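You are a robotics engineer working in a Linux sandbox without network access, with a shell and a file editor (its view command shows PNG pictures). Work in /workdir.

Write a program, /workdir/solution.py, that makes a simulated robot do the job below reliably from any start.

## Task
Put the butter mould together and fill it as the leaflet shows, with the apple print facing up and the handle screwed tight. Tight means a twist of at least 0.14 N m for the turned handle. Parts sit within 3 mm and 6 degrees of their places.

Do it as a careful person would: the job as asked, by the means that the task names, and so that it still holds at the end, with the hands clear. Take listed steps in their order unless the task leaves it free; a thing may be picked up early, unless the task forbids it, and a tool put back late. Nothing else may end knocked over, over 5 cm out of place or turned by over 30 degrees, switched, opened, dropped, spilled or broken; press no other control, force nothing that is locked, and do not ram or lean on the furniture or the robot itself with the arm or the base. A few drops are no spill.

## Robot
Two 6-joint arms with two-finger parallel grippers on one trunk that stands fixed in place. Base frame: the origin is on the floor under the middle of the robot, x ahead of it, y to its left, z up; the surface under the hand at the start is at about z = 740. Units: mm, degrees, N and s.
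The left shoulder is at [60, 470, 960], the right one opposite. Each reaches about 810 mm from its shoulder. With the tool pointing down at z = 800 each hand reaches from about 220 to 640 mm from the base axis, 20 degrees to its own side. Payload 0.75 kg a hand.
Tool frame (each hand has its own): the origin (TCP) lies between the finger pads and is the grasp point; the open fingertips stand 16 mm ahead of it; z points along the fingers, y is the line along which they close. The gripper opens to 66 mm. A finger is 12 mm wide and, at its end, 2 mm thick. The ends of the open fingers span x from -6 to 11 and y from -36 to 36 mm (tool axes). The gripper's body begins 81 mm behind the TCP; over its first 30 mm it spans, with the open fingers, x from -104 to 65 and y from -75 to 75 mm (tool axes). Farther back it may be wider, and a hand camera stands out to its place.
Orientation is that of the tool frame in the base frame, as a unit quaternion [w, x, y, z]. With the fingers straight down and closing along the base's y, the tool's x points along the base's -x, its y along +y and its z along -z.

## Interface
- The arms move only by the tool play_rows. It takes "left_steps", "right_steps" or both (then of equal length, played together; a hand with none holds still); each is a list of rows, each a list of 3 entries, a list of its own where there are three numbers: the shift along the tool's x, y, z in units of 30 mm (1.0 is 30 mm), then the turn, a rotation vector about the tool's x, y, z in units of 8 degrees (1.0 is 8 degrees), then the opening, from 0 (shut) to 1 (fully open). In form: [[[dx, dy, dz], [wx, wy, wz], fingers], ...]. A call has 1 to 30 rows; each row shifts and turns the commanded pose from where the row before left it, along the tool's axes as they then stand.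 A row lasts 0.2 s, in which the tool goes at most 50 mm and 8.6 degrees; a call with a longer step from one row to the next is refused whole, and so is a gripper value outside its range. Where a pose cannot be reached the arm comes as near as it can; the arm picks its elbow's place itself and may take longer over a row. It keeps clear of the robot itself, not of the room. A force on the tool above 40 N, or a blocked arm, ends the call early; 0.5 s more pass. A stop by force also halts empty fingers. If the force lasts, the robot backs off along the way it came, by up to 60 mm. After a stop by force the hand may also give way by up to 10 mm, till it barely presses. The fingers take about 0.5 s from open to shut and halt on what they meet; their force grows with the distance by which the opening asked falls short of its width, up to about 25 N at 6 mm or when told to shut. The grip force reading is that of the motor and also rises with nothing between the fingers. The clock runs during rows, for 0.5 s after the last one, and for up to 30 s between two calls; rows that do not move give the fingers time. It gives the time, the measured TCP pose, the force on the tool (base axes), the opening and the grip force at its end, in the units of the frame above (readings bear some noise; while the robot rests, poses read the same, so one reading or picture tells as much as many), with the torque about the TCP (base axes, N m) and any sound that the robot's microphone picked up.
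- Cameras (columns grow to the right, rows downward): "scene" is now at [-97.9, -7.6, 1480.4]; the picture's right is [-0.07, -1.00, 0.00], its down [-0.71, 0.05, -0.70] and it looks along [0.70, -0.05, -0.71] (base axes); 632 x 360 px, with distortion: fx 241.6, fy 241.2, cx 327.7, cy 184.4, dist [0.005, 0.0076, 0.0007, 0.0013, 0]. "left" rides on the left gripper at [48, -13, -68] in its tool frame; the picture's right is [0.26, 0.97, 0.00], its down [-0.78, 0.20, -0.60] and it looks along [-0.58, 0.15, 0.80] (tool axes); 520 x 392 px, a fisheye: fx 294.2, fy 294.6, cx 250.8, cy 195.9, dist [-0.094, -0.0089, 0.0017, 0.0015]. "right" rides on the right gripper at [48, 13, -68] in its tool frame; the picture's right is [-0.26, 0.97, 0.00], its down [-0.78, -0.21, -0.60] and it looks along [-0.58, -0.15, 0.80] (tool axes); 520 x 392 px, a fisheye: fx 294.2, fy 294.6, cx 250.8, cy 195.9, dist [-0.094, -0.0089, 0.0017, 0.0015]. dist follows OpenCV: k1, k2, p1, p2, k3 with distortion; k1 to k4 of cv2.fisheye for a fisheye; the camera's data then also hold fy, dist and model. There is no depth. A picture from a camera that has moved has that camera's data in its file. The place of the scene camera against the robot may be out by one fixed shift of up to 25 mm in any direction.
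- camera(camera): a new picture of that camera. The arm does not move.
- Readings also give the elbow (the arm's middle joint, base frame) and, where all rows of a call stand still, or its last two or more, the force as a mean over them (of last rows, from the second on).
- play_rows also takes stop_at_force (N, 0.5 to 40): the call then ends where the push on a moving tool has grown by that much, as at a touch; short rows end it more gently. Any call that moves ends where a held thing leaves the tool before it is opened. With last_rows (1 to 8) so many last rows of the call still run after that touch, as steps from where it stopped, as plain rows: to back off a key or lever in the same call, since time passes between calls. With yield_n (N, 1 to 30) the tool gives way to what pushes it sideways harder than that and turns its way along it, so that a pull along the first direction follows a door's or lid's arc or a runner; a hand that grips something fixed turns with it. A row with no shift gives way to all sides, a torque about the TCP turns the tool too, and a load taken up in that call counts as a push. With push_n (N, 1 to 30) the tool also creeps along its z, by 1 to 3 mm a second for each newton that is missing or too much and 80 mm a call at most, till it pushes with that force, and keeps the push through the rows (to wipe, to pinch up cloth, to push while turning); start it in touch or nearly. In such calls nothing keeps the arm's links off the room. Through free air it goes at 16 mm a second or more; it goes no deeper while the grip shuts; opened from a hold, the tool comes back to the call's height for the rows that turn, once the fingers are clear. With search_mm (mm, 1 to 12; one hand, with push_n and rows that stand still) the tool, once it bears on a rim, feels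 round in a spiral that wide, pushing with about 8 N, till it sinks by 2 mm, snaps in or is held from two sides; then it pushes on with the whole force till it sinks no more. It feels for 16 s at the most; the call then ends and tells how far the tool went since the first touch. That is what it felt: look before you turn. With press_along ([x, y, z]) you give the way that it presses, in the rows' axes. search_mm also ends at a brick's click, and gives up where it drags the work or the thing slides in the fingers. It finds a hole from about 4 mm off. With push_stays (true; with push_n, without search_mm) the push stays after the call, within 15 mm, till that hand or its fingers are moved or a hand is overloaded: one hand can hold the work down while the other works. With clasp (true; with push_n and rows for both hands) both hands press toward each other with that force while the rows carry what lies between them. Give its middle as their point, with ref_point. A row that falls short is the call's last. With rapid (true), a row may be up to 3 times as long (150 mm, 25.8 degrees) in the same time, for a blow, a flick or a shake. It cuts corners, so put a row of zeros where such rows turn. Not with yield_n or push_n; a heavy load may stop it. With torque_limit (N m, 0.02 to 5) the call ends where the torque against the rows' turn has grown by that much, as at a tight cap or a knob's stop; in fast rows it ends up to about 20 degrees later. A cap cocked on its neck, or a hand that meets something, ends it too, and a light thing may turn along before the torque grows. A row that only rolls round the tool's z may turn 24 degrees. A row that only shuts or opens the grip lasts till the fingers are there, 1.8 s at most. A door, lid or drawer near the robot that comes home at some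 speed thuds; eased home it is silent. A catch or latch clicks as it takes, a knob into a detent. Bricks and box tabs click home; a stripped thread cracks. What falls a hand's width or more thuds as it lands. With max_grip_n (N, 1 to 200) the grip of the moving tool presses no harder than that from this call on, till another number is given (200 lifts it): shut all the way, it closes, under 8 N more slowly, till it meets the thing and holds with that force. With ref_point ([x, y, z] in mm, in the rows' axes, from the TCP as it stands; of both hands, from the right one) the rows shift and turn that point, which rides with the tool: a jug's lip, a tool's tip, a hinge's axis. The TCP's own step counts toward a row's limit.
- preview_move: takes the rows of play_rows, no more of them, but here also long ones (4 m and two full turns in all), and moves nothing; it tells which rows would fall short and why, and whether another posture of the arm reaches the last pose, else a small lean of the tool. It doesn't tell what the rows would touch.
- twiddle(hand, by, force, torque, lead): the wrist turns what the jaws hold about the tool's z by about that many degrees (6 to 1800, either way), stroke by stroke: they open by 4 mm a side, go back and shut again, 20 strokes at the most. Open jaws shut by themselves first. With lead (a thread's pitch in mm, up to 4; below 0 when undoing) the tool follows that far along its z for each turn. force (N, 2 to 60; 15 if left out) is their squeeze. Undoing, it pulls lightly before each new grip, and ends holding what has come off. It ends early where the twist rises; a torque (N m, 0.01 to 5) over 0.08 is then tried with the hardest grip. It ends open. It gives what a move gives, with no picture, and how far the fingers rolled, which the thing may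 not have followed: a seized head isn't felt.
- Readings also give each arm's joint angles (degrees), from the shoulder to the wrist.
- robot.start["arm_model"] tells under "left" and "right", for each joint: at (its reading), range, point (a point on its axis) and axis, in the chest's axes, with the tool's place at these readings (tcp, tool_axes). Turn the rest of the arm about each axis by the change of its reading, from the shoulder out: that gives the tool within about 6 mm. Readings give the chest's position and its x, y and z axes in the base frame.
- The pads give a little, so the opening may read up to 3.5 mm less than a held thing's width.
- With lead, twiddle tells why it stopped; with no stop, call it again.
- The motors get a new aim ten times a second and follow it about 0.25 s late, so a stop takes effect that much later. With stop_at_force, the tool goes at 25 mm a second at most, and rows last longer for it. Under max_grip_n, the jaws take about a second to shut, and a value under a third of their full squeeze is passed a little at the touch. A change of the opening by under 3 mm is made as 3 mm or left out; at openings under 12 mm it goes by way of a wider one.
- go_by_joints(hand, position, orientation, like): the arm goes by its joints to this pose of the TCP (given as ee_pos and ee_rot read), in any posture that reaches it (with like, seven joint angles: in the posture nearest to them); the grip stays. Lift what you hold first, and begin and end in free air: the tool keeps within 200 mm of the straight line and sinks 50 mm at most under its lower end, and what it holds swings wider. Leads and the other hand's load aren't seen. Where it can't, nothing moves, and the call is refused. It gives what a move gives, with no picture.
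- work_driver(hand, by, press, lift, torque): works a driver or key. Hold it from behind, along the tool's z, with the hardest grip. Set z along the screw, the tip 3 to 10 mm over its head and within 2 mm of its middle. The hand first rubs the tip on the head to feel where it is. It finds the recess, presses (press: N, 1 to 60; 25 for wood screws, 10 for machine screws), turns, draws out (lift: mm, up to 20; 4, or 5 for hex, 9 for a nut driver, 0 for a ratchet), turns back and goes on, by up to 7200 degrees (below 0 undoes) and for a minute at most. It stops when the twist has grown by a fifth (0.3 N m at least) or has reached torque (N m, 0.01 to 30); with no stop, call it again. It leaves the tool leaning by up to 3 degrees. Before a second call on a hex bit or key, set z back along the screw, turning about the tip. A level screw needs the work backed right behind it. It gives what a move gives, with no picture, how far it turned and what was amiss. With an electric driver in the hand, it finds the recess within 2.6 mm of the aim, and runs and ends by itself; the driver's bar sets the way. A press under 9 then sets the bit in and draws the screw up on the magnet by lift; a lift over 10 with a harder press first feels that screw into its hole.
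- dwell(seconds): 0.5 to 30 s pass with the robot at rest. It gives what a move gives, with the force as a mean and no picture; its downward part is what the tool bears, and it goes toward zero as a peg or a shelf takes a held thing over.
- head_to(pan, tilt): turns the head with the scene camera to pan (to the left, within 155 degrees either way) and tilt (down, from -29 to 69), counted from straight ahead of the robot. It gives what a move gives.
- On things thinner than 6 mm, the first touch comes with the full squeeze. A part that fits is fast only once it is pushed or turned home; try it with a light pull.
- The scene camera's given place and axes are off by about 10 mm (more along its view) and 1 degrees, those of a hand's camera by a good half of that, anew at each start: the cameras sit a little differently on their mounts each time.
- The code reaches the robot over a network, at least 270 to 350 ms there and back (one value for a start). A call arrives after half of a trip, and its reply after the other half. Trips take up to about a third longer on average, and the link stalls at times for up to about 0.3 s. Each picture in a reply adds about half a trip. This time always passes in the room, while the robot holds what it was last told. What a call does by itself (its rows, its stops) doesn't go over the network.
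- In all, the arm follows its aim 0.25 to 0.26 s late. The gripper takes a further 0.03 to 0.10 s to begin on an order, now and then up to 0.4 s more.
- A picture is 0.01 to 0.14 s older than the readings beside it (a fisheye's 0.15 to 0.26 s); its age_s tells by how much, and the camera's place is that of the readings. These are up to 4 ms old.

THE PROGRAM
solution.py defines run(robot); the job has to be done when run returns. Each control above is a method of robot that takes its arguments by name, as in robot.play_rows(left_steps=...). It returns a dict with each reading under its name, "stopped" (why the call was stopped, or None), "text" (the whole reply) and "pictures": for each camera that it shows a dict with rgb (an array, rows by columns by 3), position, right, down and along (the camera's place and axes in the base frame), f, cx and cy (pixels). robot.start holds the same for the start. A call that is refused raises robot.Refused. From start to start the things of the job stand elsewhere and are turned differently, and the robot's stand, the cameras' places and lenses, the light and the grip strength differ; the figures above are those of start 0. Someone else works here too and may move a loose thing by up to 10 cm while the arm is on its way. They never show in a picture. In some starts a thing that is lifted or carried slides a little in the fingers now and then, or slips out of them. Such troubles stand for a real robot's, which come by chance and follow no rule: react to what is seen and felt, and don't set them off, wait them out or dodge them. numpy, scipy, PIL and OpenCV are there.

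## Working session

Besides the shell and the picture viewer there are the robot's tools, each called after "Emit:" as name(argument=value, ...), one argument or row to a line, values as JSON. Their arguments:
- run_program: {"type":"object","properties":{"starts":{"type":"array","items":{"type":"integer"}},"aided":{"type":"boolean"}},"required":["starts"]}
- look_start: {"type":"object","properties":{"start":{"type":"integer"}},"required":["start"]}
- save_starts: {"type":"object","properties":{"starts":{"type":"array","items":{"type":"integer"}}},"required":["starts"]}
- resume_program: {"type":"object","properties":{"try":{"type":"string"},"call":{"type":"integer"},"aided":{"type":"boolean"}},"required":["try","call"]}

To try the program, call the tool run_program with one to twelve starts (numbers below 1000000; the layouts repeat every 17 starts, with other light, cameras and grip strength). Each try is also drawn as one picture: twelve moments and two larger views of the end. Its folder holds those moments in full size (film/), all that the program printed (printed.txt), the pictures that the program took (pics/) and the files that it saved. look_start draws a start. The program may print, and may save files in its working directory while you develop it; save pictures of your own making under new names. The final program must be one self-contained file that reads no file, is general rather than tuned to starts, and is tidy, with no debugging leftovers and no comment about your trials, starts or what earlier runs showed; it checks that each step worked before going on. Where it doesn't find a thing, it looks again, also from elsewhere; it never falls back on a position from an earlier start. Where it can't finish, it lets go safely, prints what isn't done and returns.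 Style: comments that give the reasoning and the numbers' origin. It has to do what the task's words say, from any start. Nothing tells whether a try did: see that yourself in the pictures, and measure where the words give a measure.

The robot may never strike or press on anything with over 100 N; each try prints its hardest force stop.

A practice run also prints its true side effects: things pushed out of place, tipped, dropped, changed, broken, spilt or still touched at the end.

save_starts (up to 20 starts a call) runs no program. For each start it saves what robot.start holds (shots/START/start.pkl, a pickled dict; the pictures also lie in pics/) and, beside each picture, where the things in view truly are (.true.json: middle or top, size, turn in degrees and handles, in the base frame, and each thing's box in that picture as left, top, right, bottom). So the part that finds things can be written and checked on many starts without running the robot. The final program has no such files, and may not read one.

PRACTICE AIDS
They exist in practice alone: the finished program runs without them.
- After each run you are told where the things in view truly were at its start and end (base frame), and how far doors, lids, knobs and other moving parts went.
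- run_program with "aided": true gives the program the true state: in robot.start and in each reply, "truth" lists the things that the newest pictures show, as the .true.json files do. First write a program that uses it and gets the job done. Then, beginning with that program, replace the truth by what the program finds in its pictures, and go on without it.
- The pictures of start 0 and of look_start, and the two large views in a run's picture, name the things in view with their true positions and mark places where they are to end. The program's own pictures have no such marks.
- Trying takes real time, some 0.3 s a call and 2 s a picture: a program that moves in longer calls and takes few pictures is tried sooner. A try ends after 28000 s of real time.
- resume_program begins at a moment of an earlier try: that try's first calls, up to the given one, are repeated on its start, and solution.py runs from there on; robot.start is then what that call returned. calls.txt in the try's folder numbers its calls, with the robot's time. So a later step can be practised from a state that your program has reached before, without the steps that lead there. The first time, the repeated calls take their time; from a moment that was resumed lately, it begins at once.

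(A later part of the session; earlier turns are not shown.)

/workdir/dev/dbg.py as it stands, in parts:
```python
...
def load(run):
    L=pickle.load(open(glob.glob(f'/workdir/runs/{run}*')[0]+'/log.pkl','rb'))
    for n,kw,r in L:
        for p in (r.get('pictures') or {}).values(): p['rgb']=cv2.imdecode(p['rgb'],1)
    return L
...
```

```bash
cd /workdir && cat src/e_find.py src/f_arm.py
```

```text
# ------------------------------------------------------------ finding things

CELL = 4.0
GRID = np.stack(np.meshgrid(np.arange(160, 860, CELL), np.arange(-640, 640, CELL), indexing="ij"), -1)
ON_TABLE = np.array([1.0, 1.0, 0.02, 0.02, 0.02, 1.0])  # scales an uncertainty for a thing that stands level

LYING = shift(z=16.7) @ turn(y=-90) @ shift(z=-21)  # the handle on its side
# What is looked for, and the bodies that it consists of: (kind, pose in the group).
GROUPS = {kind: [(kind, np.eye(4))] for kind in ("base", "butter", "print", "press", "slate", "clamp")}
GROUPS["handle"] = [("handle", LYING)]
GROUPS["long rack"] = [("long rack", np.eye(4))] + [("side", turn(z=a) @ shift(y=-28.1, z=8)) for a in (0, 180)]
GROUPS["short rack"] = [("short rack", np.eye(4))] + [("end", turn(z=a) @ shift(x=-26.1, z=8)) for a in (90, 270)]


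def votes(world, pictures, colour, height):
    """For each grid cell at a height: how many pictures show the colour there, and how many show table."""
    points, yes, no = np.dstack([GRID, np.full(GRID.shape[:2], TABLE + height)]), 0.0, 0.0
    for picture in pictures:
        P = apply(inv(world.camera_of(picture).pose()), points)
        uv = picture.project(P)
        clear = picture.clear(uv) & (P[..., 2] > 0.4 * np.linalg.norm(P, axis=-1))
        yes = yes + clear * picture.sample(picture.maps[colour], uv)
        no = no + clear * picture.sample(picture.maps["table"], uv)
    return yes, no


def proposals(world, pictures, members, allowed, count):
    """Level poses at which a block of the group's size is filled with its colour and has table all round."""
    solids = [(SHAPES[kind], T) for kind, T in members]
    corners = np.vstack([apply(T, (s.boxes if len(s.boxes) else s.blocks).reshape(-1, 3)) for s, T in solids[-2:]])
    size = np.abs(corners).max(0)
    # Seen from the robot, a low cut shows where the block begins and a high one where it ends.
    low, high = {"clamp": (0.6, 0.9), "handle": (0.35, 0.7)}.get(members[0][0], (0.25, 0.92))
    cuts = [votes(world, pictures, solids[-1][0].colour, share * size[2]) for share in (low, high)]
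    yes, no = np.minimum(cuts[0][0], cuts[1][0]), np.maximum(cuts[0][1], cuts[1][1])
    filled, empty = yes / (yes + 3 * no + 0.2), no / (no + 0.2)
    reach = int(np.hypot(*size[:2]) / CELL) + 5
    window = np.dstack(np.meshgrid(*[np.arange(-reach, reach + 1) * CELL] * 2, indexing="ij"))
    yaws, score = np.arange(0, 180, 6.0), []
    for yaw in yaws:
        d = (np.abs(window @ turn(z=yaw)[:2, :2]) - size[:2]).max(-1)
        inside, ring = 1.0 * (d < 0), 1.0 * ((d > 3) & (d < 14))
        score.append(cv2.filter2D(filled, -1, inside / inside.sum()) + cv2.filter2D(empty, -1, ring / ring.sum()) - 1)
    score, found = np.where(allowed, score, -1), []
    for _ in range(count):
        i, a, b = np.unravel_index(score.argmax(), score.shape)
        if score[i, a, b] > 0.05:
            found.append(flat(*GRID[a, b], yaws[i]))
        alike = np.abs(wrap(2 * (yaws - yaws[i]))) < (50 if reach > 12 else 360)
        score[alike, max(a - 5, 0):a + 6, max(b - 5, 0):b + 6] = -1
    return found


def hole_darkness(world, pictures, body):
    """How much darker than the rest a board is where the print board has its holes (log ratio)."""
    spots, ratios = np.array([(x, y, body.shape.boxes[0, 1, 2]) for y in (0, 18, -18) for x in (-38.8, 38.8)]), []
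    for picture in pictures:
        P = apply(inv(world.camera_of(picture).pose()) @ body.pose(), spots)
        if picture.fisheye and picture.clear(picture.project(P)).all() and np.linalg.norm(P[0]) < 480:
            shade = picture.sample(picture.maps["shade"], picture.project(P)[None])[0] / 3
            ratios.append(np.median(shade[2:]) - shade[:2].mean())
    return np.median(ratios) if ratios else 0.2


def try_group(world, pictures, members, T, sigma):
    """Puts the members into the world at T and fits them to the pictures. Returns how well they fit, and the bodies."""
    kind, local = members[0]
    bodies = [Body(world, kind, None, T @ local, np.zeros(6))]
    # The butter may lie on its slate, or half on it.
    bodies[0].loosen(sigma * ON_TABLE + (kind == "butter") * np.array([0, 0, 4, 4, 4, 0]), axes=T)
    for kind, local in members[1:]:
        play = [3, 0.6, 0.1, 0.5, 0.05, 0.4] if kind == "side" else [0.5, 2, 0.1, 0.05, 0.5, 0.7]
        bodies.append(Body(world, kind, bodies[0], local, play))
    far = {p: np.linalg.norm(world.camera_of(p).pose()[:3, 3] - T[:3, 3]) for p in pictures}
    fits = []
    for picture in sorted(pictures, key=far.get):
        shares = [world.see(picture, body, 0.6) for body in bodies[::-1]]
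        fits += [(share, 1 / far[picture]) for share, body in zip(shares, bodies[::-1])
                 if share is not None and (body.parent or len(bodies) == 1)]
        if len(fits) >= 6 or (len(fits) >= 3 and not any(share for share, _ in fits)):
            break
    if not fits:
        return 0.0, bodies
    shares, weights = np.array(fits).T
    score = (shares * weights).sum() / (weights.sum() + 0.25 * weights.mean())  # one picture alone proves less
    if kind in ("print", "press") and (hole_darkness(world, pictures, bodies[0]) > 0.2) != (kind == "print"):
        score *= 0.5
    return score, bodies


def find(world, pictures, members, near=None, radius=150.0):
    """Adds the best-fitting instance of a group to the world and returns its bodies, or None."""
    allowed = np.ones(GRID.shape[:2], bool) if near is None else np.linalg.norm(GRID - near[:2], axis=-1) < radius
    kind = members[0][0]
    for body in world.bodies:
        if {kind, body.kind} != {"butter", "slate"}:
            level = np.dstack([GRID, np.full(GRID.shape[:2], min(body.middle()[2], TABLE + 30))])
            allowed &= body.shape.distance(apply(inv(body.pose()), level)) > 10
    before, best, spins = world.save(), (0.55, None, None), range(0, 360, 45) if kind == "handle" else [0]
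    for T in proposals(world, pictures, members, allowed, 6):
        for spin in spins:
            score, bodies = try_group(world, pictures, members, T @ turn(z=spin), np.array([4, 4, 4, 4, 4, 15 if kind == "handle" else 5]))
            if score > best[0]:
                best = score, bodies, world.save()
            world.restore(before)
        if best[0] > 0.8:
            break
    if best[1]:
        world.restore(best[2])
    world.last_score = best[0]
    return best[1]


# -------------------------------------------------------------------- motion

def read_pose(reply, side):
    w, x, y, z = reply[side + "_ee_rot"]
    return pose(Rotation.from_quat([x, y, z, w]).as_matrix(), reply[side + "_ee_pos"])


def between(A, B, n):
    """n poses on the straight way from A to B, the last one B."""
    turning = unstep(inv(A) @ B)[3:]
    return np.array([pose((A @ turn(*turning * t))[:3, :3], A[:3, 3] + t * (B - A)[:3, 3]) for t in np.arange(1, n + 1) / n])


class Arm(Linkage):
    """Drives one arm to true poses. Friction makes every joint stop short of its command, by an
    amount that depends on the way it last turned; that lag is learnt as it goes and added."""

    def __init__(self, world, robot, side):
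        self.robot, self.command = robot, read_pose(robot.start, side)
        super().__init__(world, side, solve_joints(side, self.command))
        self.opening, self.width, self.held = 1.0, robot.start[side + "_gripper_width"], None
        # Lag when turning backward and forward; the shoulder's is large only when it lifts.
        self.lag = np.array([[-0.2, -1.2, -0.6, -0.3, -0.3, -0.3], [0.2, 0.0, 0.2, 0.3, 0.3, 0.3]])
        self.lead = np.zeros(6)

    def pose(self):
        return self.tool.pose()

    def take_readings(self, reply):
        for arm in self.world.arms:
            arm.moved_to(solve_joints(arm.side, read_pose(reply, arm.side)))
            arm.width, arm.reply = reply[arm.side + "_gripper_width"], reply

    def play(self, commands, **options):
        """Plays a list of commanded poses as rows. Returns why the robot stopped early, or None."""
        rows = []
        for target in commands:
            v = unstep(inv(self.command) @ target)
            n = int(max(np.linalg.norm(v[:3]) / 48, np.linalg.norm(v[3:]) / 8.4)) + 1  # a row's limits
            for T in between(self.command, target, n):
                v, self.command = unstep(inv(self.command) @ T), T
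                rows.append([(v[:3] / 30).tolist(), (v[3:] / 8).tolist(), self.opening])
        for i in range(0, len(rows), 30):
            reply = self.robot.play_rows(**{self.side + "_steps": rows[i:i + 30]}, **options)
            self.take_readings(reply)
            if reply["stopped"]:
                self.command, self.lead = read_pose(reply, self.side), np.zeros(6)
                return reply["stopped"]
        return None

    def follow(self, path, learn=True, **options):
        """Runs through a list of joint readings. Do not learn the lag while touching something."""
        way, mark, commands = np.zeros(6, int), self.q, []
        for q, ahead in zip(path, [*path[2:], path[-1], path[-1]]):
            turning = np.abs(ahead - mark) > 0.15
            way = np.where(turning, np.sign(ahead - mark), way).astype(int)
            mark = np.where(turning, ahead, mark)
            self.lead = np.where(way == 0, self.lead, np.where(way > 0, self.lag[1], self.lag[0]))
            commands.append(chain(self.side, q + self.lead)[0])
        stopped = self.play(commands, **options)
        if stopped:
            raise Trouble(f"the {self.side} arm {stopped}")
        if learn:
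            short = np.clip(path[-1] - self.q, -1.5, 1.5)
            self.lag += 0.6 * short * np.array([way < 0, way > 0])

    def sweep(self, corners, pace=30.0):
        """Goes through joint readings at an even pace (mm a row), easing in and out, since jerks read as forces."""
        corners = [self.q, *corners]
        fine = np.vstack([[self.q]] + [np.linspace(a, b, 13)[1:] for a, b in zip(corners, corners[1:])])
        tips = np.array([chain(self.side, q)[0][:3, 3] for q in fine])
        rows = np.maximum(np.linalg.norm(np.diff(tips, axis=0), axis=1) / pace,
                          (np.abs(np.diff(fine, axis=0)) / [4, 4, 4, 6, 6, 7]).max(1))
        rows = np.r_[0, np.cumsum(rows + 1e-9)]
        n = int(rows[-1]) + 3
        ease = np.minimum(np.minimum(np.arange(1, n + 1), np.arange(n, 0, -1)), 2.5)
        self.follow(np.array([np.interp(np.cumsum(ease) / ease.sum() * rows[-1], rows, c) for c in fine.T]).T)

    def line(self, T, pace=6.0, learn=True, **options):
        """Goes straight to a true pose, so many mm a row."""
        v = unstep(inv(self.pose()) @ T)
        n = int(max(np.linalg.norm(v[:3]) / pace, np.linalg.norm(v[3:]) / (0.5 * pace))) + 1
        path = self.joints_for(between(self.pose(), T, n))
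        if joint_room(path).min() < -4:
            raise Trouble(f"the {self.side} arm cannot reach")
        self.follow(path, learn, **options)

    def set_opening(self, width, **options):
        self.opening = float(np.clip(width / 66.0, 0, 1))
        self.play([self.command] * 3, **options)

    def picture(self, mask=True):
        picture = Picture(self.robot.camera(camera=self.side)["pictures"][self.side], self)
        if mask:
            self.world.mask_robot(picture)
        return picture
```

```bash
cd /workdir && for f in dev/build.py dev/rec.py dev/x_survey.py dev/dbg.py dev/t3.py dev/lay.py; do echo "## $f"; cat $f; done; ls runs
```

```text
## dev/build.py
import glob,sys
parts=sorted(glob.glob('/workdir/src/[a-y]_*.py'))
s=''.join(open(p).read() for p in parts).rstrip()+'\n'
open('/workdir/dev/sol.py','w').write(s)
extra=''.join('\n\n'+open(a).read() for a in sys.argv[1:])
open('/workdir/solution.py','w').write(s+extra)
## dev/rec.py
import pickle as _pickle
class Recorder:
    def __init__(s,robot):
        s._r=robot;s.start=robot.start;s.Refused=robot.Refused;s.log=[('start',{},dict(robot.start))];s.truth=robot.start.get('truth')
    def __getattr__(s,name):
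        f=getattr(s._r,name)
        def g(**kw):
            r=f(**kw);s.log.append((name,kw,dict(r)))
            if r.get('truth'): s.truth=r['truth']
            return r
        return g
    def dump(s):
        out=[]
        for n,kw,r in s.log:
            r=dict(r)
            if r.get('pictures'):
                r['pictures']={k:{**p,'rgb':cv2.imencode('.png',np.asarray(p['rgb']))[1]} for k,p in r['pictures'].items()}
            out.append((n,kw,r))
        _pickle.dump(out,open('log.pkl','wb'))
## dev/x_survey.py
def aim(x,y,z,az,tilt=0,roll=0):
    return shift(x,y,z)@turn(z=az)@turn(y=-tilt)@DOWN@turn(z=roll)
def run(robot):
    robot=Recorder(robot);W=World();A={s:Arm(W,robot,s) for s in('left','right')}
    try:
        for s,k in(('left',1),('right',-1)):
            a=A[s];a.sweep([a.joints_for(aim(260,k*640,1000,k*40))])
        a.take_readings(robot.head_to(pan=0,tilt=48));robot.camera(camera='scene')
        for s,k in(('left',1),('right',-1)):
            a=A[s]
            for i,(x,y,z,az,t) in enumerate([(330,380,980,0,0),(290,130,980,0,0),(330,200,960,-50,10),(490,160,970,0,0),(480,330,960,-70,0),(530,400,970,-10,0),(400,200,970,70,0)]):
                T=aim(x,k*y,z,k*az,t);q=a.joints_for(T)
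                if joint_room(q)<0: print('room',i,joint_room(q))
                a.sweep([q]);a.picture(False)
                if i==0:
                    a.set_opening(30);a.picture(False);a.opening=1.0
            a.sweep([a.joints_for(aim(260,k*640,1000,k*40))])
    finally: robot.dump()
## dev/dbg.py
import sys; sys.path.insert(0,'/workdir/dev')
from sol import *
import pickle,json,glob,time
from mont import montage
np.set_printoptions(suppress=True,linewidth=170,precision=2)
KIND={'mould base':'base','apple print board':'print','grooved side':'side','end board':'end','mould clamp':'clamp','butter block':'butter','pressing board':'press','turned handle':'handle','butter slate':'slate','short rack':'short rack','long rack':'long rack'}
def truepose(t):
    T=turn(z=t['yaw'])
    if t['name']=='turned handle' and t['tilt']>45: T=T@turn(y=-90)
    return pose(T[:3,:3],np.array(t['centre'][:2]+[np.mean(t['foot_top_z'])])-T[:3,2]*t['size'][2]/2)
def readq(r,side):
    w,x,y,z=r[side+'_ee_rot'];return solve_joints(side,pose(Rotation.from_quat([x,y,z,w]).as_matrix(),r[side+'_ee_pos']))
def overlay(W,pic,z=2,crop=None,mask=True,extra=()):
    im=pic.rgb[:,:,::-1].copy()*1.15
    if mask: im[pic.blocked]=im[pic.blocked]*.8+[40,0,20]
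    im=cv2.resize(np.clip(im,0,255).astype(np.uint8),None,fx=z,fy=z,interpolation=cv2.INTER_CUBIC)
    C=inv(W.camera_of(pic).pose())
    pts=[apply(C@b.pose(),W.sighting(pic,b.shape,C@b.pose(),[b]).points) for b in W.bodies]+list(extra)
    for P in pts:
        for u in pic.project(P): cv2.circle(im,tuple(np.round((u+.5)*z*16-8).astype(int)),int(12),(0,255,0),-1,cv2.LINE_AA,4)
    if pic.fisheye: im=cv2.rotate(im,cv2.ROTATE_180)
    if crop: im=im[int(crop[1]*z):int(crop[3]*z),int(crop[0]*z):int(crop[2]*z)]
    return im
def load(run):
    L=pickle.load(open(glob.glob(f'/workdir/runs/{run}*')[0]+'/log.pkl','rb'))
    for n,kw,r in L:
        for p in (r.get('pictures') or {}).values(): p['rgb']=cv2.imdecode(p['rgb'],1)
    return L
def shots(L): return [(i,k,p) for i,(n,kw,r) in enumerate(L) if n=='camera' for k,p in r['pictures'].items()]
def raw(p,z=1,text=''):
    im=p['rgb'][:,:,::-1].copy()
    if p['model']=='fisheye': im=cv2.rotate(im,cv2.ROTATE_180)
    im=cv2.resize(im,None,fx=z,fy=z,interpolation=cv2.INTER_CUBIC if z>1 else cv2.INTER_AREA);cv2.putText(im,str(text),(5,20),0,.6,(0,255,255),2);return im
def truths(s):
    from lay import layout
    return [t for t in layout(s) if t['name'] in KIND]
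def replay_pics(L,W,A):
    "yield pictures of a log, keeping the arms' readings"
    for i,(n,kw,r) in enumerate(L):
        if 'left_ee_pos' in r:
            for s,a in A.items(): a.moved_to(readq(r,s));a.width=r[s+'_gripper_width']
        if n=='camera':
            for k,p in r['pictures'].items(): yield i,k,p
## dev/t3.py
from dbg import *
def err(b,TH):
    c=[t for t in TH if KIND[t['name']]==b.kind]
    if not c: return np.zeros(3),0
    t=min(c,key=lambda t:np.linalg.norm(truepose(t)[:2,3]-b.pose()[:2,3]));T=truepose(t)
    d=b.middle()-apply(T,b.shape.middle);ax=2 if b.kind=='handle' else 0;a=wrap(heading(b.pose()[:3,ax])-heading(T[:3,ax]))
    if b.kind not in('handle','side'): a=wrap(2*a)/2
    return d,a
import sol
_tg=sol.try_group
def tg(W,pics,mem,T,sg):
    r=_tg(W,pics,mem,T,sg)
    if len(sys.argv)>1 and mem[0][0] in('press','long rack','base'): print('    try',mem[0][0],T[:2,3],round(heading(T[:2,0])),round(r[0],2),err(r[1][-1],TH),hole_darkness(W,pics,r[1][0]) if mem[0][0]=='press' else '')
    return r
sol.try_group=tg
if __name__=='__main__':
  for run in sorted(glob.glob('runs/01[12]_*')):
    s=int(run.split('start')[1])
    if len(sys.argv)>1 and str(s) not in sys.argv[1:]: continue
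    t0=time.time();L=load(run[5:]);W=World();A={k:Linkage(W,k,readq(L[0][2],k)) for k in('left','right')};TH=truths(s);pics=[]
    for i,k,p in replay_pics(L,W,A):
        pic=Picture(p,A.get(k))
        if k=='scene':
            U,_,V=np.linalg.svd(np.c_[p['right'],p['down'],p['along']]);W.scene_camera=Frame(W,None,pose(U@V,p['position']),[15,15,18,.8,.8,.8]);scene=pic
        if i in(6,8,23,25):
            f=Fingers(A[k].width);v=W.match(pic,A[k].tool,lambda T:Sighting(pic,f,T))
            if not v or v<.85: print('fingers',v)
        W.mask_robot(pic)
        if i not in(8,25,4): pics.append(pic)
    base=find(W,[scene],GROUPS['base'])[0];base.loosen(np.array([25,25,25,25,25,2])*ON_TABLE)
    print(s,'scene',*err(base,TH),W.see(scene,base))
    view=lambda p:W.sighting(p,base.shape,inv(W.camera_of(p).pose())@base.pose(),[base]).in_view
    _=('  ',[(p.arm.side[0],round(float(view(p)),2),round(float(W.see(p,base) or 0),2)) for p in sorted(pics,key=view,reverse=True) if view(p)>.2])
    W.see(scene,base);out=[]
    for g in ('long rack','short rack','butter','print','press','slate','clamp','clamp','handle'):
        B=find(W,pics+[scene],GROUPS[g]);out.append(f'{g}:{W.last_score:.2f}' if B else g+':NONE')
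    print('  ',' '.join(out),round(time.time()-t0))
    E=[err(b,TH) for b in W.bodies];m=np.median([e[0] for e in E],0)
    print('  ',m,' '.join(f'{b.kind}:{np.linalg.norm(d-m):.1f}/{a:.1f}' for b,(d,a) in zip(W.bodies,E)))
    if len(sys.argv)>1:
        ims=[overlay(W,p,.8) for p in pics[:6]]
        for h in(4,40):
            y,n=votes(W,pics+[scene],'wood',h);ims.append(cv2.resize((np.dstack([y/(y+3*n+.3)]*3)*255).astype(np.uint8)[::-1,::-1],(416,230)))
        montage(ims,4)
## dev/lay.py
import sys; sys.path.insert(0,'dev')
from models0 import *; from mont import montage
import json,glob
def layout(s):
    th={}
    for f in glob.glob(f'shots/{s}/pics/*.true.json')+[g for k in range(101,141) if k%17==s%17 for g in glob.glob(f'shots/{k}/pics/*.true.json')]:
        for t in json.load(open(f))['things']:
            th[(t['name'],round(t['centre'][0]/8),round(t['centre'][1]/8))]=t
    out=[]
    for t in th.values():
        if not any(o['name']==t['name'] and np.hypot(o['centre'][0]-t['centre'][0],o['centre'][1]-t['centre'][1])<15 for o in out): out.append(t)
    return out
if __name__=='__main__':
  ims=[]
  for s in range(17):
    k=.42;im=np.full((270,480,3),255,np.uint8)
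    px=lambda x,y:(int(240-y*k),int(270-(x-180)*k))
    for sy in(470,-470): cv2.circle(im,px(60,sy),int(590*k),(200,200,200),1)
    L=layout(s)
    for t in L:
        T=truepose(t);c=np.array(t['centre'][:2]);R=Rz(t['yaw'])[:2,:2];h=np.array(t['size'][:2])/2
        P=[px(*(c+R@(h*v))) for v in([1,1],[1,-1],[-1,-1],[-1,1])]
        col={'mould base':(0,0,0),'butter block':(0,200,220),'apple print board':(0,160,0),'pressing board':(200,0,200),'turned handle':(0,0,255),'mould clamp':(0,0,140),'grooved side':(255,100,0),'end board':(255,0,0)}.get(t['name'],(150,150,150))
        cv2.polylines(im,[np.array(P)],True,col,1,cv2.LINE_AA)
        if t['name']=='turned handle': cv2.line(im,px(*c),px(*(c+T[:2,2]*60)),col,1)
    cv2.putText(im,f'{s} ({len(L)})',(5,20),0,.6,(0,0,0),1);cv2.rectangle(im,(0,0),(479,269),(0,0,0));ims.append(im)
  montage(ims,4)
002_start1
003_start0
004_start0
005_start13
006_start13
009_start5
010_start5
011_start12
012_start0
012_start1
012_start2
012_start4
012_start5
012_start6
012_start7
012_start9
```

```bash
cd /workdir && python dev/lay.py; ls tmp start0/pics
```

```text
start0/pics:
000_left.json
000_left.png
000_right.json
000_right.png
000_scene.json
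000_scene.png

tmp:
a.png
b.png
ba13.pkl
cams13.pkl
m0.png
m1.png
```

View /workdir/tmp/a.png

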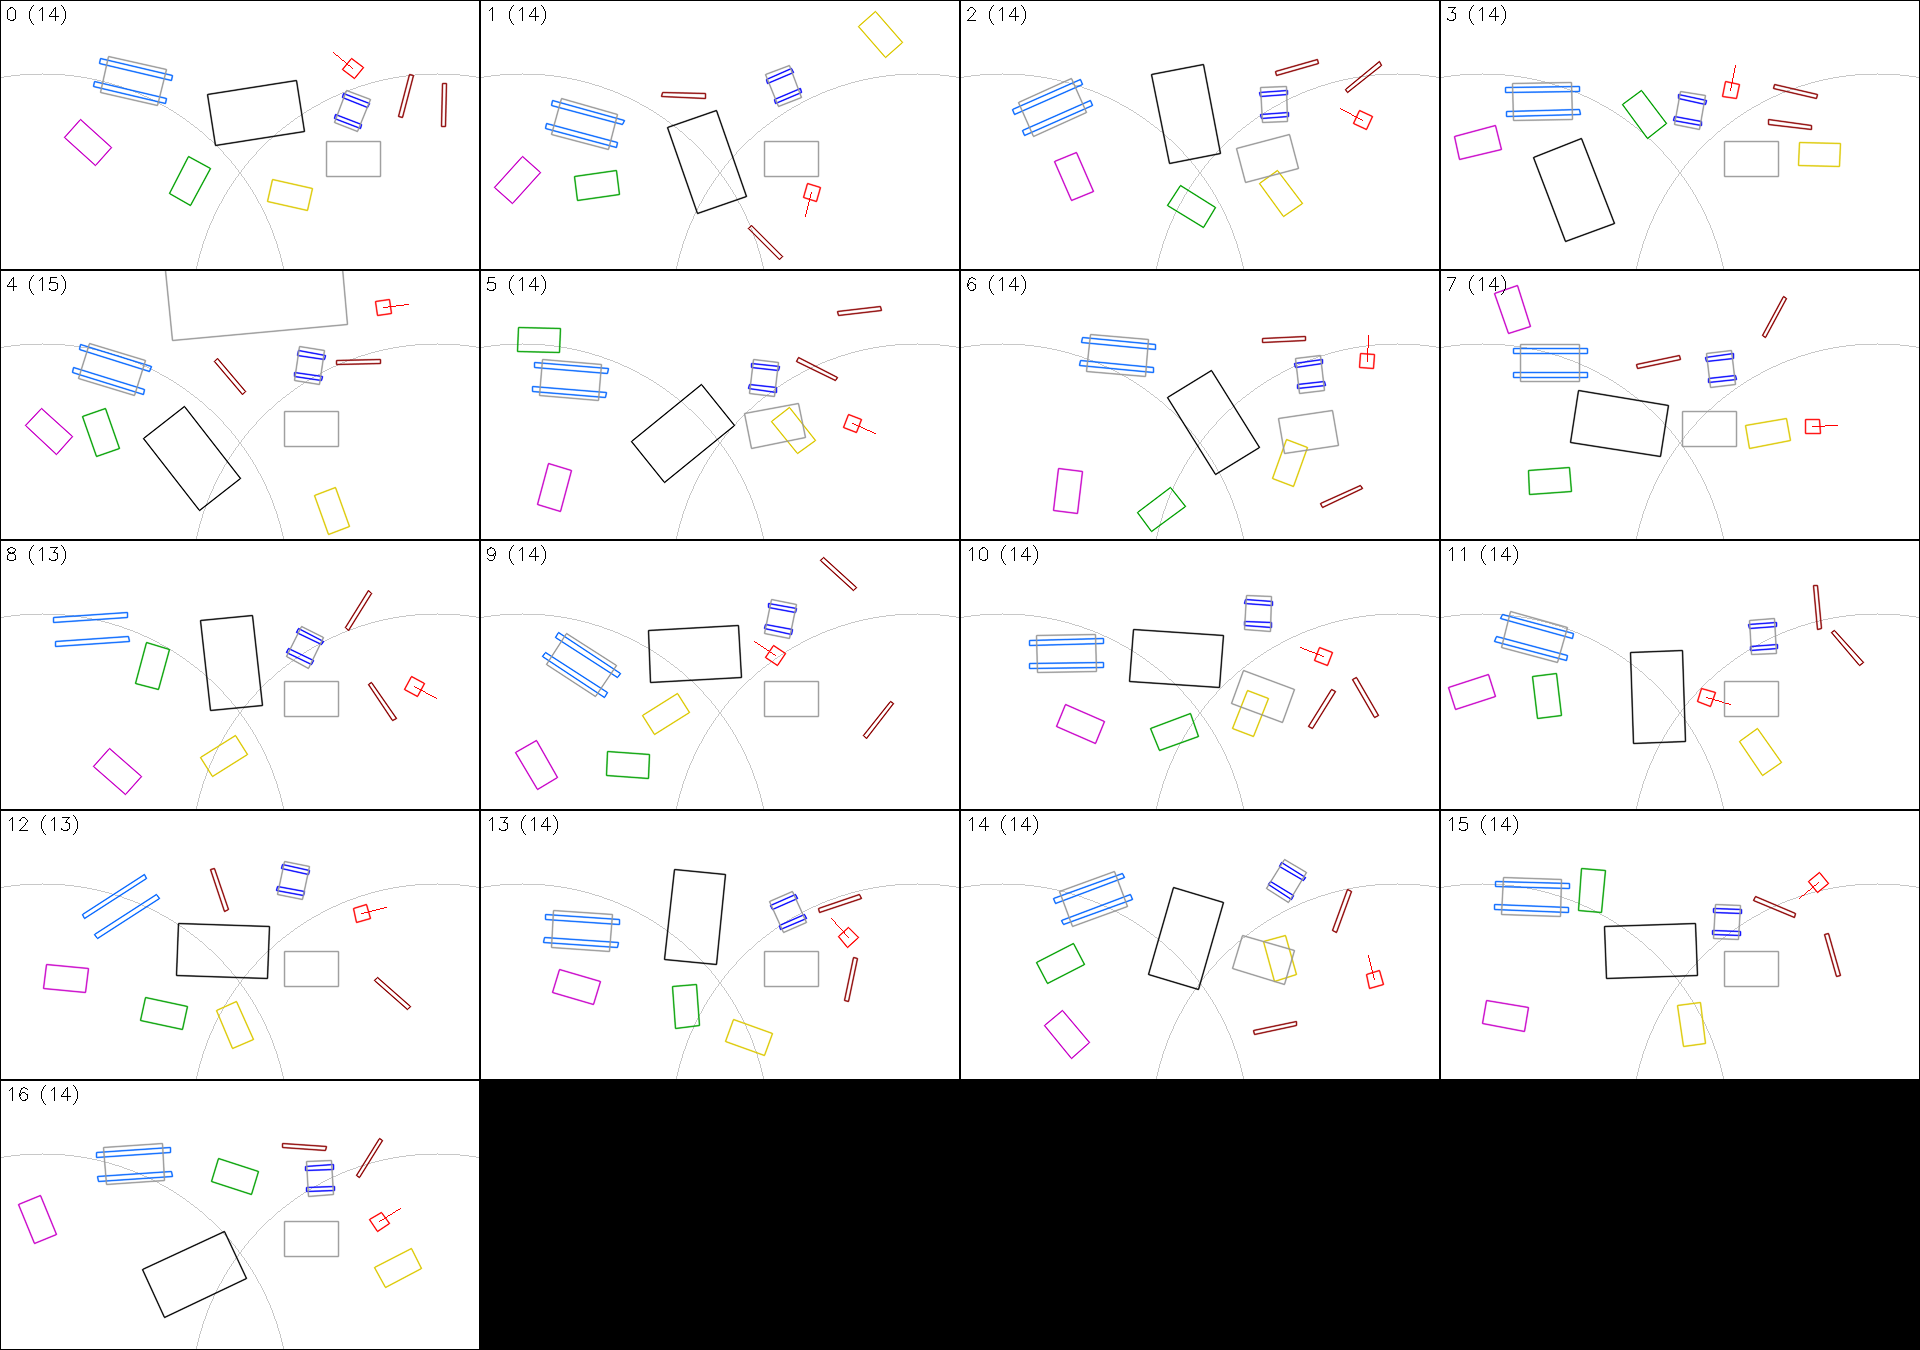

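View /workdir/start0/pics/000_scene.png

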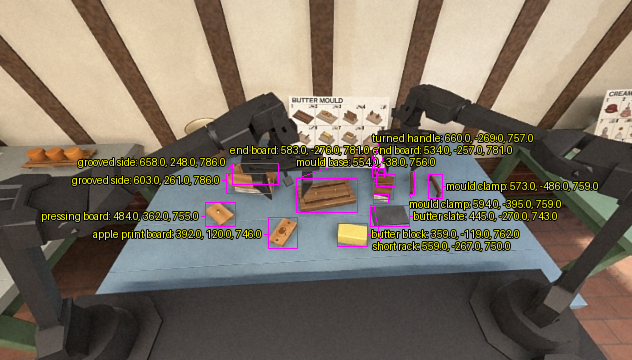

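```bash
cd /workdir && python - <<'E'
import json,glob
seen=set()
for s in range(17):
    for f in glob.glob(f'shots/{s}/pics/*scene.true.json'):
        J=json.load(open(f))
        for t in J['things']:
            if 'leaf' in t['name'] or t['name'] not in seen:
                if 'leaf' in t['name'] or s==0: print(s,{k:v for k,v in t.items() if k not in('box',)})
                seen.add(t['name'])
print(seen)
E
python - <<'E'
import pickle
s=pickle.load(open('/workdir/shots/0/start.pkl','rb'))
for j in s['arm_model']['right']['joints'] if isinstance(s['arm_model']['right'],dict) and 'joints' in s['arm_model']['right'] else [s['arm_model']['right']]: print(j)
E
ls runs/012_start0 runs/012_start0/film
```

```text
0 {'name': 'mould base', 'centre': [554.0, -38.0, 756.0], 'size': [216.0, 124.0, 33.0], 'yaw': 99.0, 'tilt': 0, 'foot_top_z': [740.0, 773.0]}
0 {'name': 'apple print board', 'centre': [392.0, 120.0, 746.0], 'size': [100.0, 57.0, 12.0], 'yaw': 152.0, 'tilt': 0, 'foot_top_z': [740.0, 752.0]}
0 {'name': 'grooved side', 'centre': [603.0, 261.0, 786.0], 'size': [176.0, 12.0, 76.0], 'yaw': -103.0, 'tilt': 0, 'foot_top_z': [748.0, 824.0]}
0 {'name': 'end board', 'centre': [534.0, -257.0, 781.0], 'size': [10.0, 66.0, 66.0], 'yaw': -22.0, 'tilt': 0, 'foot_top_z': [748.0, 814.0]}
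0 {'name': 'mould clamp', 'centre': [594.0, -395.0, 759.0], 'size': [10.0, 104.0, 37.0], 'yaw': -104.0, 'tilt': 0, 'foot_top_z': [740.0, 777.0]}
0 {'name': 'butter block', 'centre': [359.0, -119.0, 762.0], 'size': [98.0, 54.0, 44.0], 'yaw': 78.0, 'tilt': 0, 'foot_top_z': [740.0, 784.0]}
0 {'name': 'pressing board', 'centre': [484.0, 362.0, 755.0], 'size': [101.0, 57.0, 30.0], 'yaw': -132.0, 'tilt': 0, 'foot_top_z': [740.0, 770.0]}
0 {'name': 'turned handle', 'centre': [660.0, -269.0, 757.0], 'size': [34.0, 34.0, 42.0], 'yaw': -129.0, 'tilt': 90, 'foot_top_z': [740.0, 774.0]}
0 {'name': 'butter slate', 'centre': [445.0, -270.0, 743.0], 'size': [130.0, 84.0, 7.0], 'yaw': -90.0, 'tilt': 0, 'foot_top_z': [740.0, 747.0]}
0 {'name': 'short rack', 'centre': [559.0, -267.0, 750.0], 'size': [60.0, 82.0, 20.0], 'yaw': -112.0, 'tilt': 0, 'foot_top_z': [740.0, 760.0]}
{'apple print board', 'mould clamp', 'pressing board', 'turned handle', 'butter slate', 'long rack', 'short rack', 'end board', 'grooved side', 'butter block', 'mould base'}
{'at': [34.37, 11.63, 0.0, 81.39, -0.01, 87.87, 34.15], 'range': [[-175.0, 175.0], [-104.0, 70.0], [0.0, 0.0], [2.0, 178.0], [-175.0, 175.0], [-105.0, 126.0], [-175.0, 175.0]], 'point': [[60.0, -470.0, -48.1], [60.0, -470.0, 0.0], [60.0, -470.0, 0.0], [158.1, -402.9, 281.8], [322.9, -290.2, 271.3], [405.3, -233.8, 266.0], [404.0, -234.7, 161.3]], 'axis': [[0.0, 0.0, 1.0], [-0.5646, 0.8254, 0.0], [0.0, 0.0, 0.0], [-0.5646, 0.8254, 0.0], [0.8243, 0.5638, -0.0527], [-0.5646, 0.8254, -0.0002], [-0.0127, -0.0089, -0.9999]], 'slides': [False, False, False, False, False, False, False], 'tcp': [402.9, -235.6, 66.3], 'tool_axes': [[-0.9999, -0.0031, 0.0119], [-0.0032, 1.0, -0.0089], [-0.0119, -0.0089, -0.9999]]}
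runs/012_start0:
calls.txt
film
film.png
log.pkl
pics
printed.txt
solution.py

runs/012_start0/film:
00_0s.png
01_6s.png
02_13s.png
03_20s.png
04_33s.png
05_40s.png
06_51s.png
07_57s.png
08_70s.png
09_78s.png
10_88s.png
11_88s.png
```

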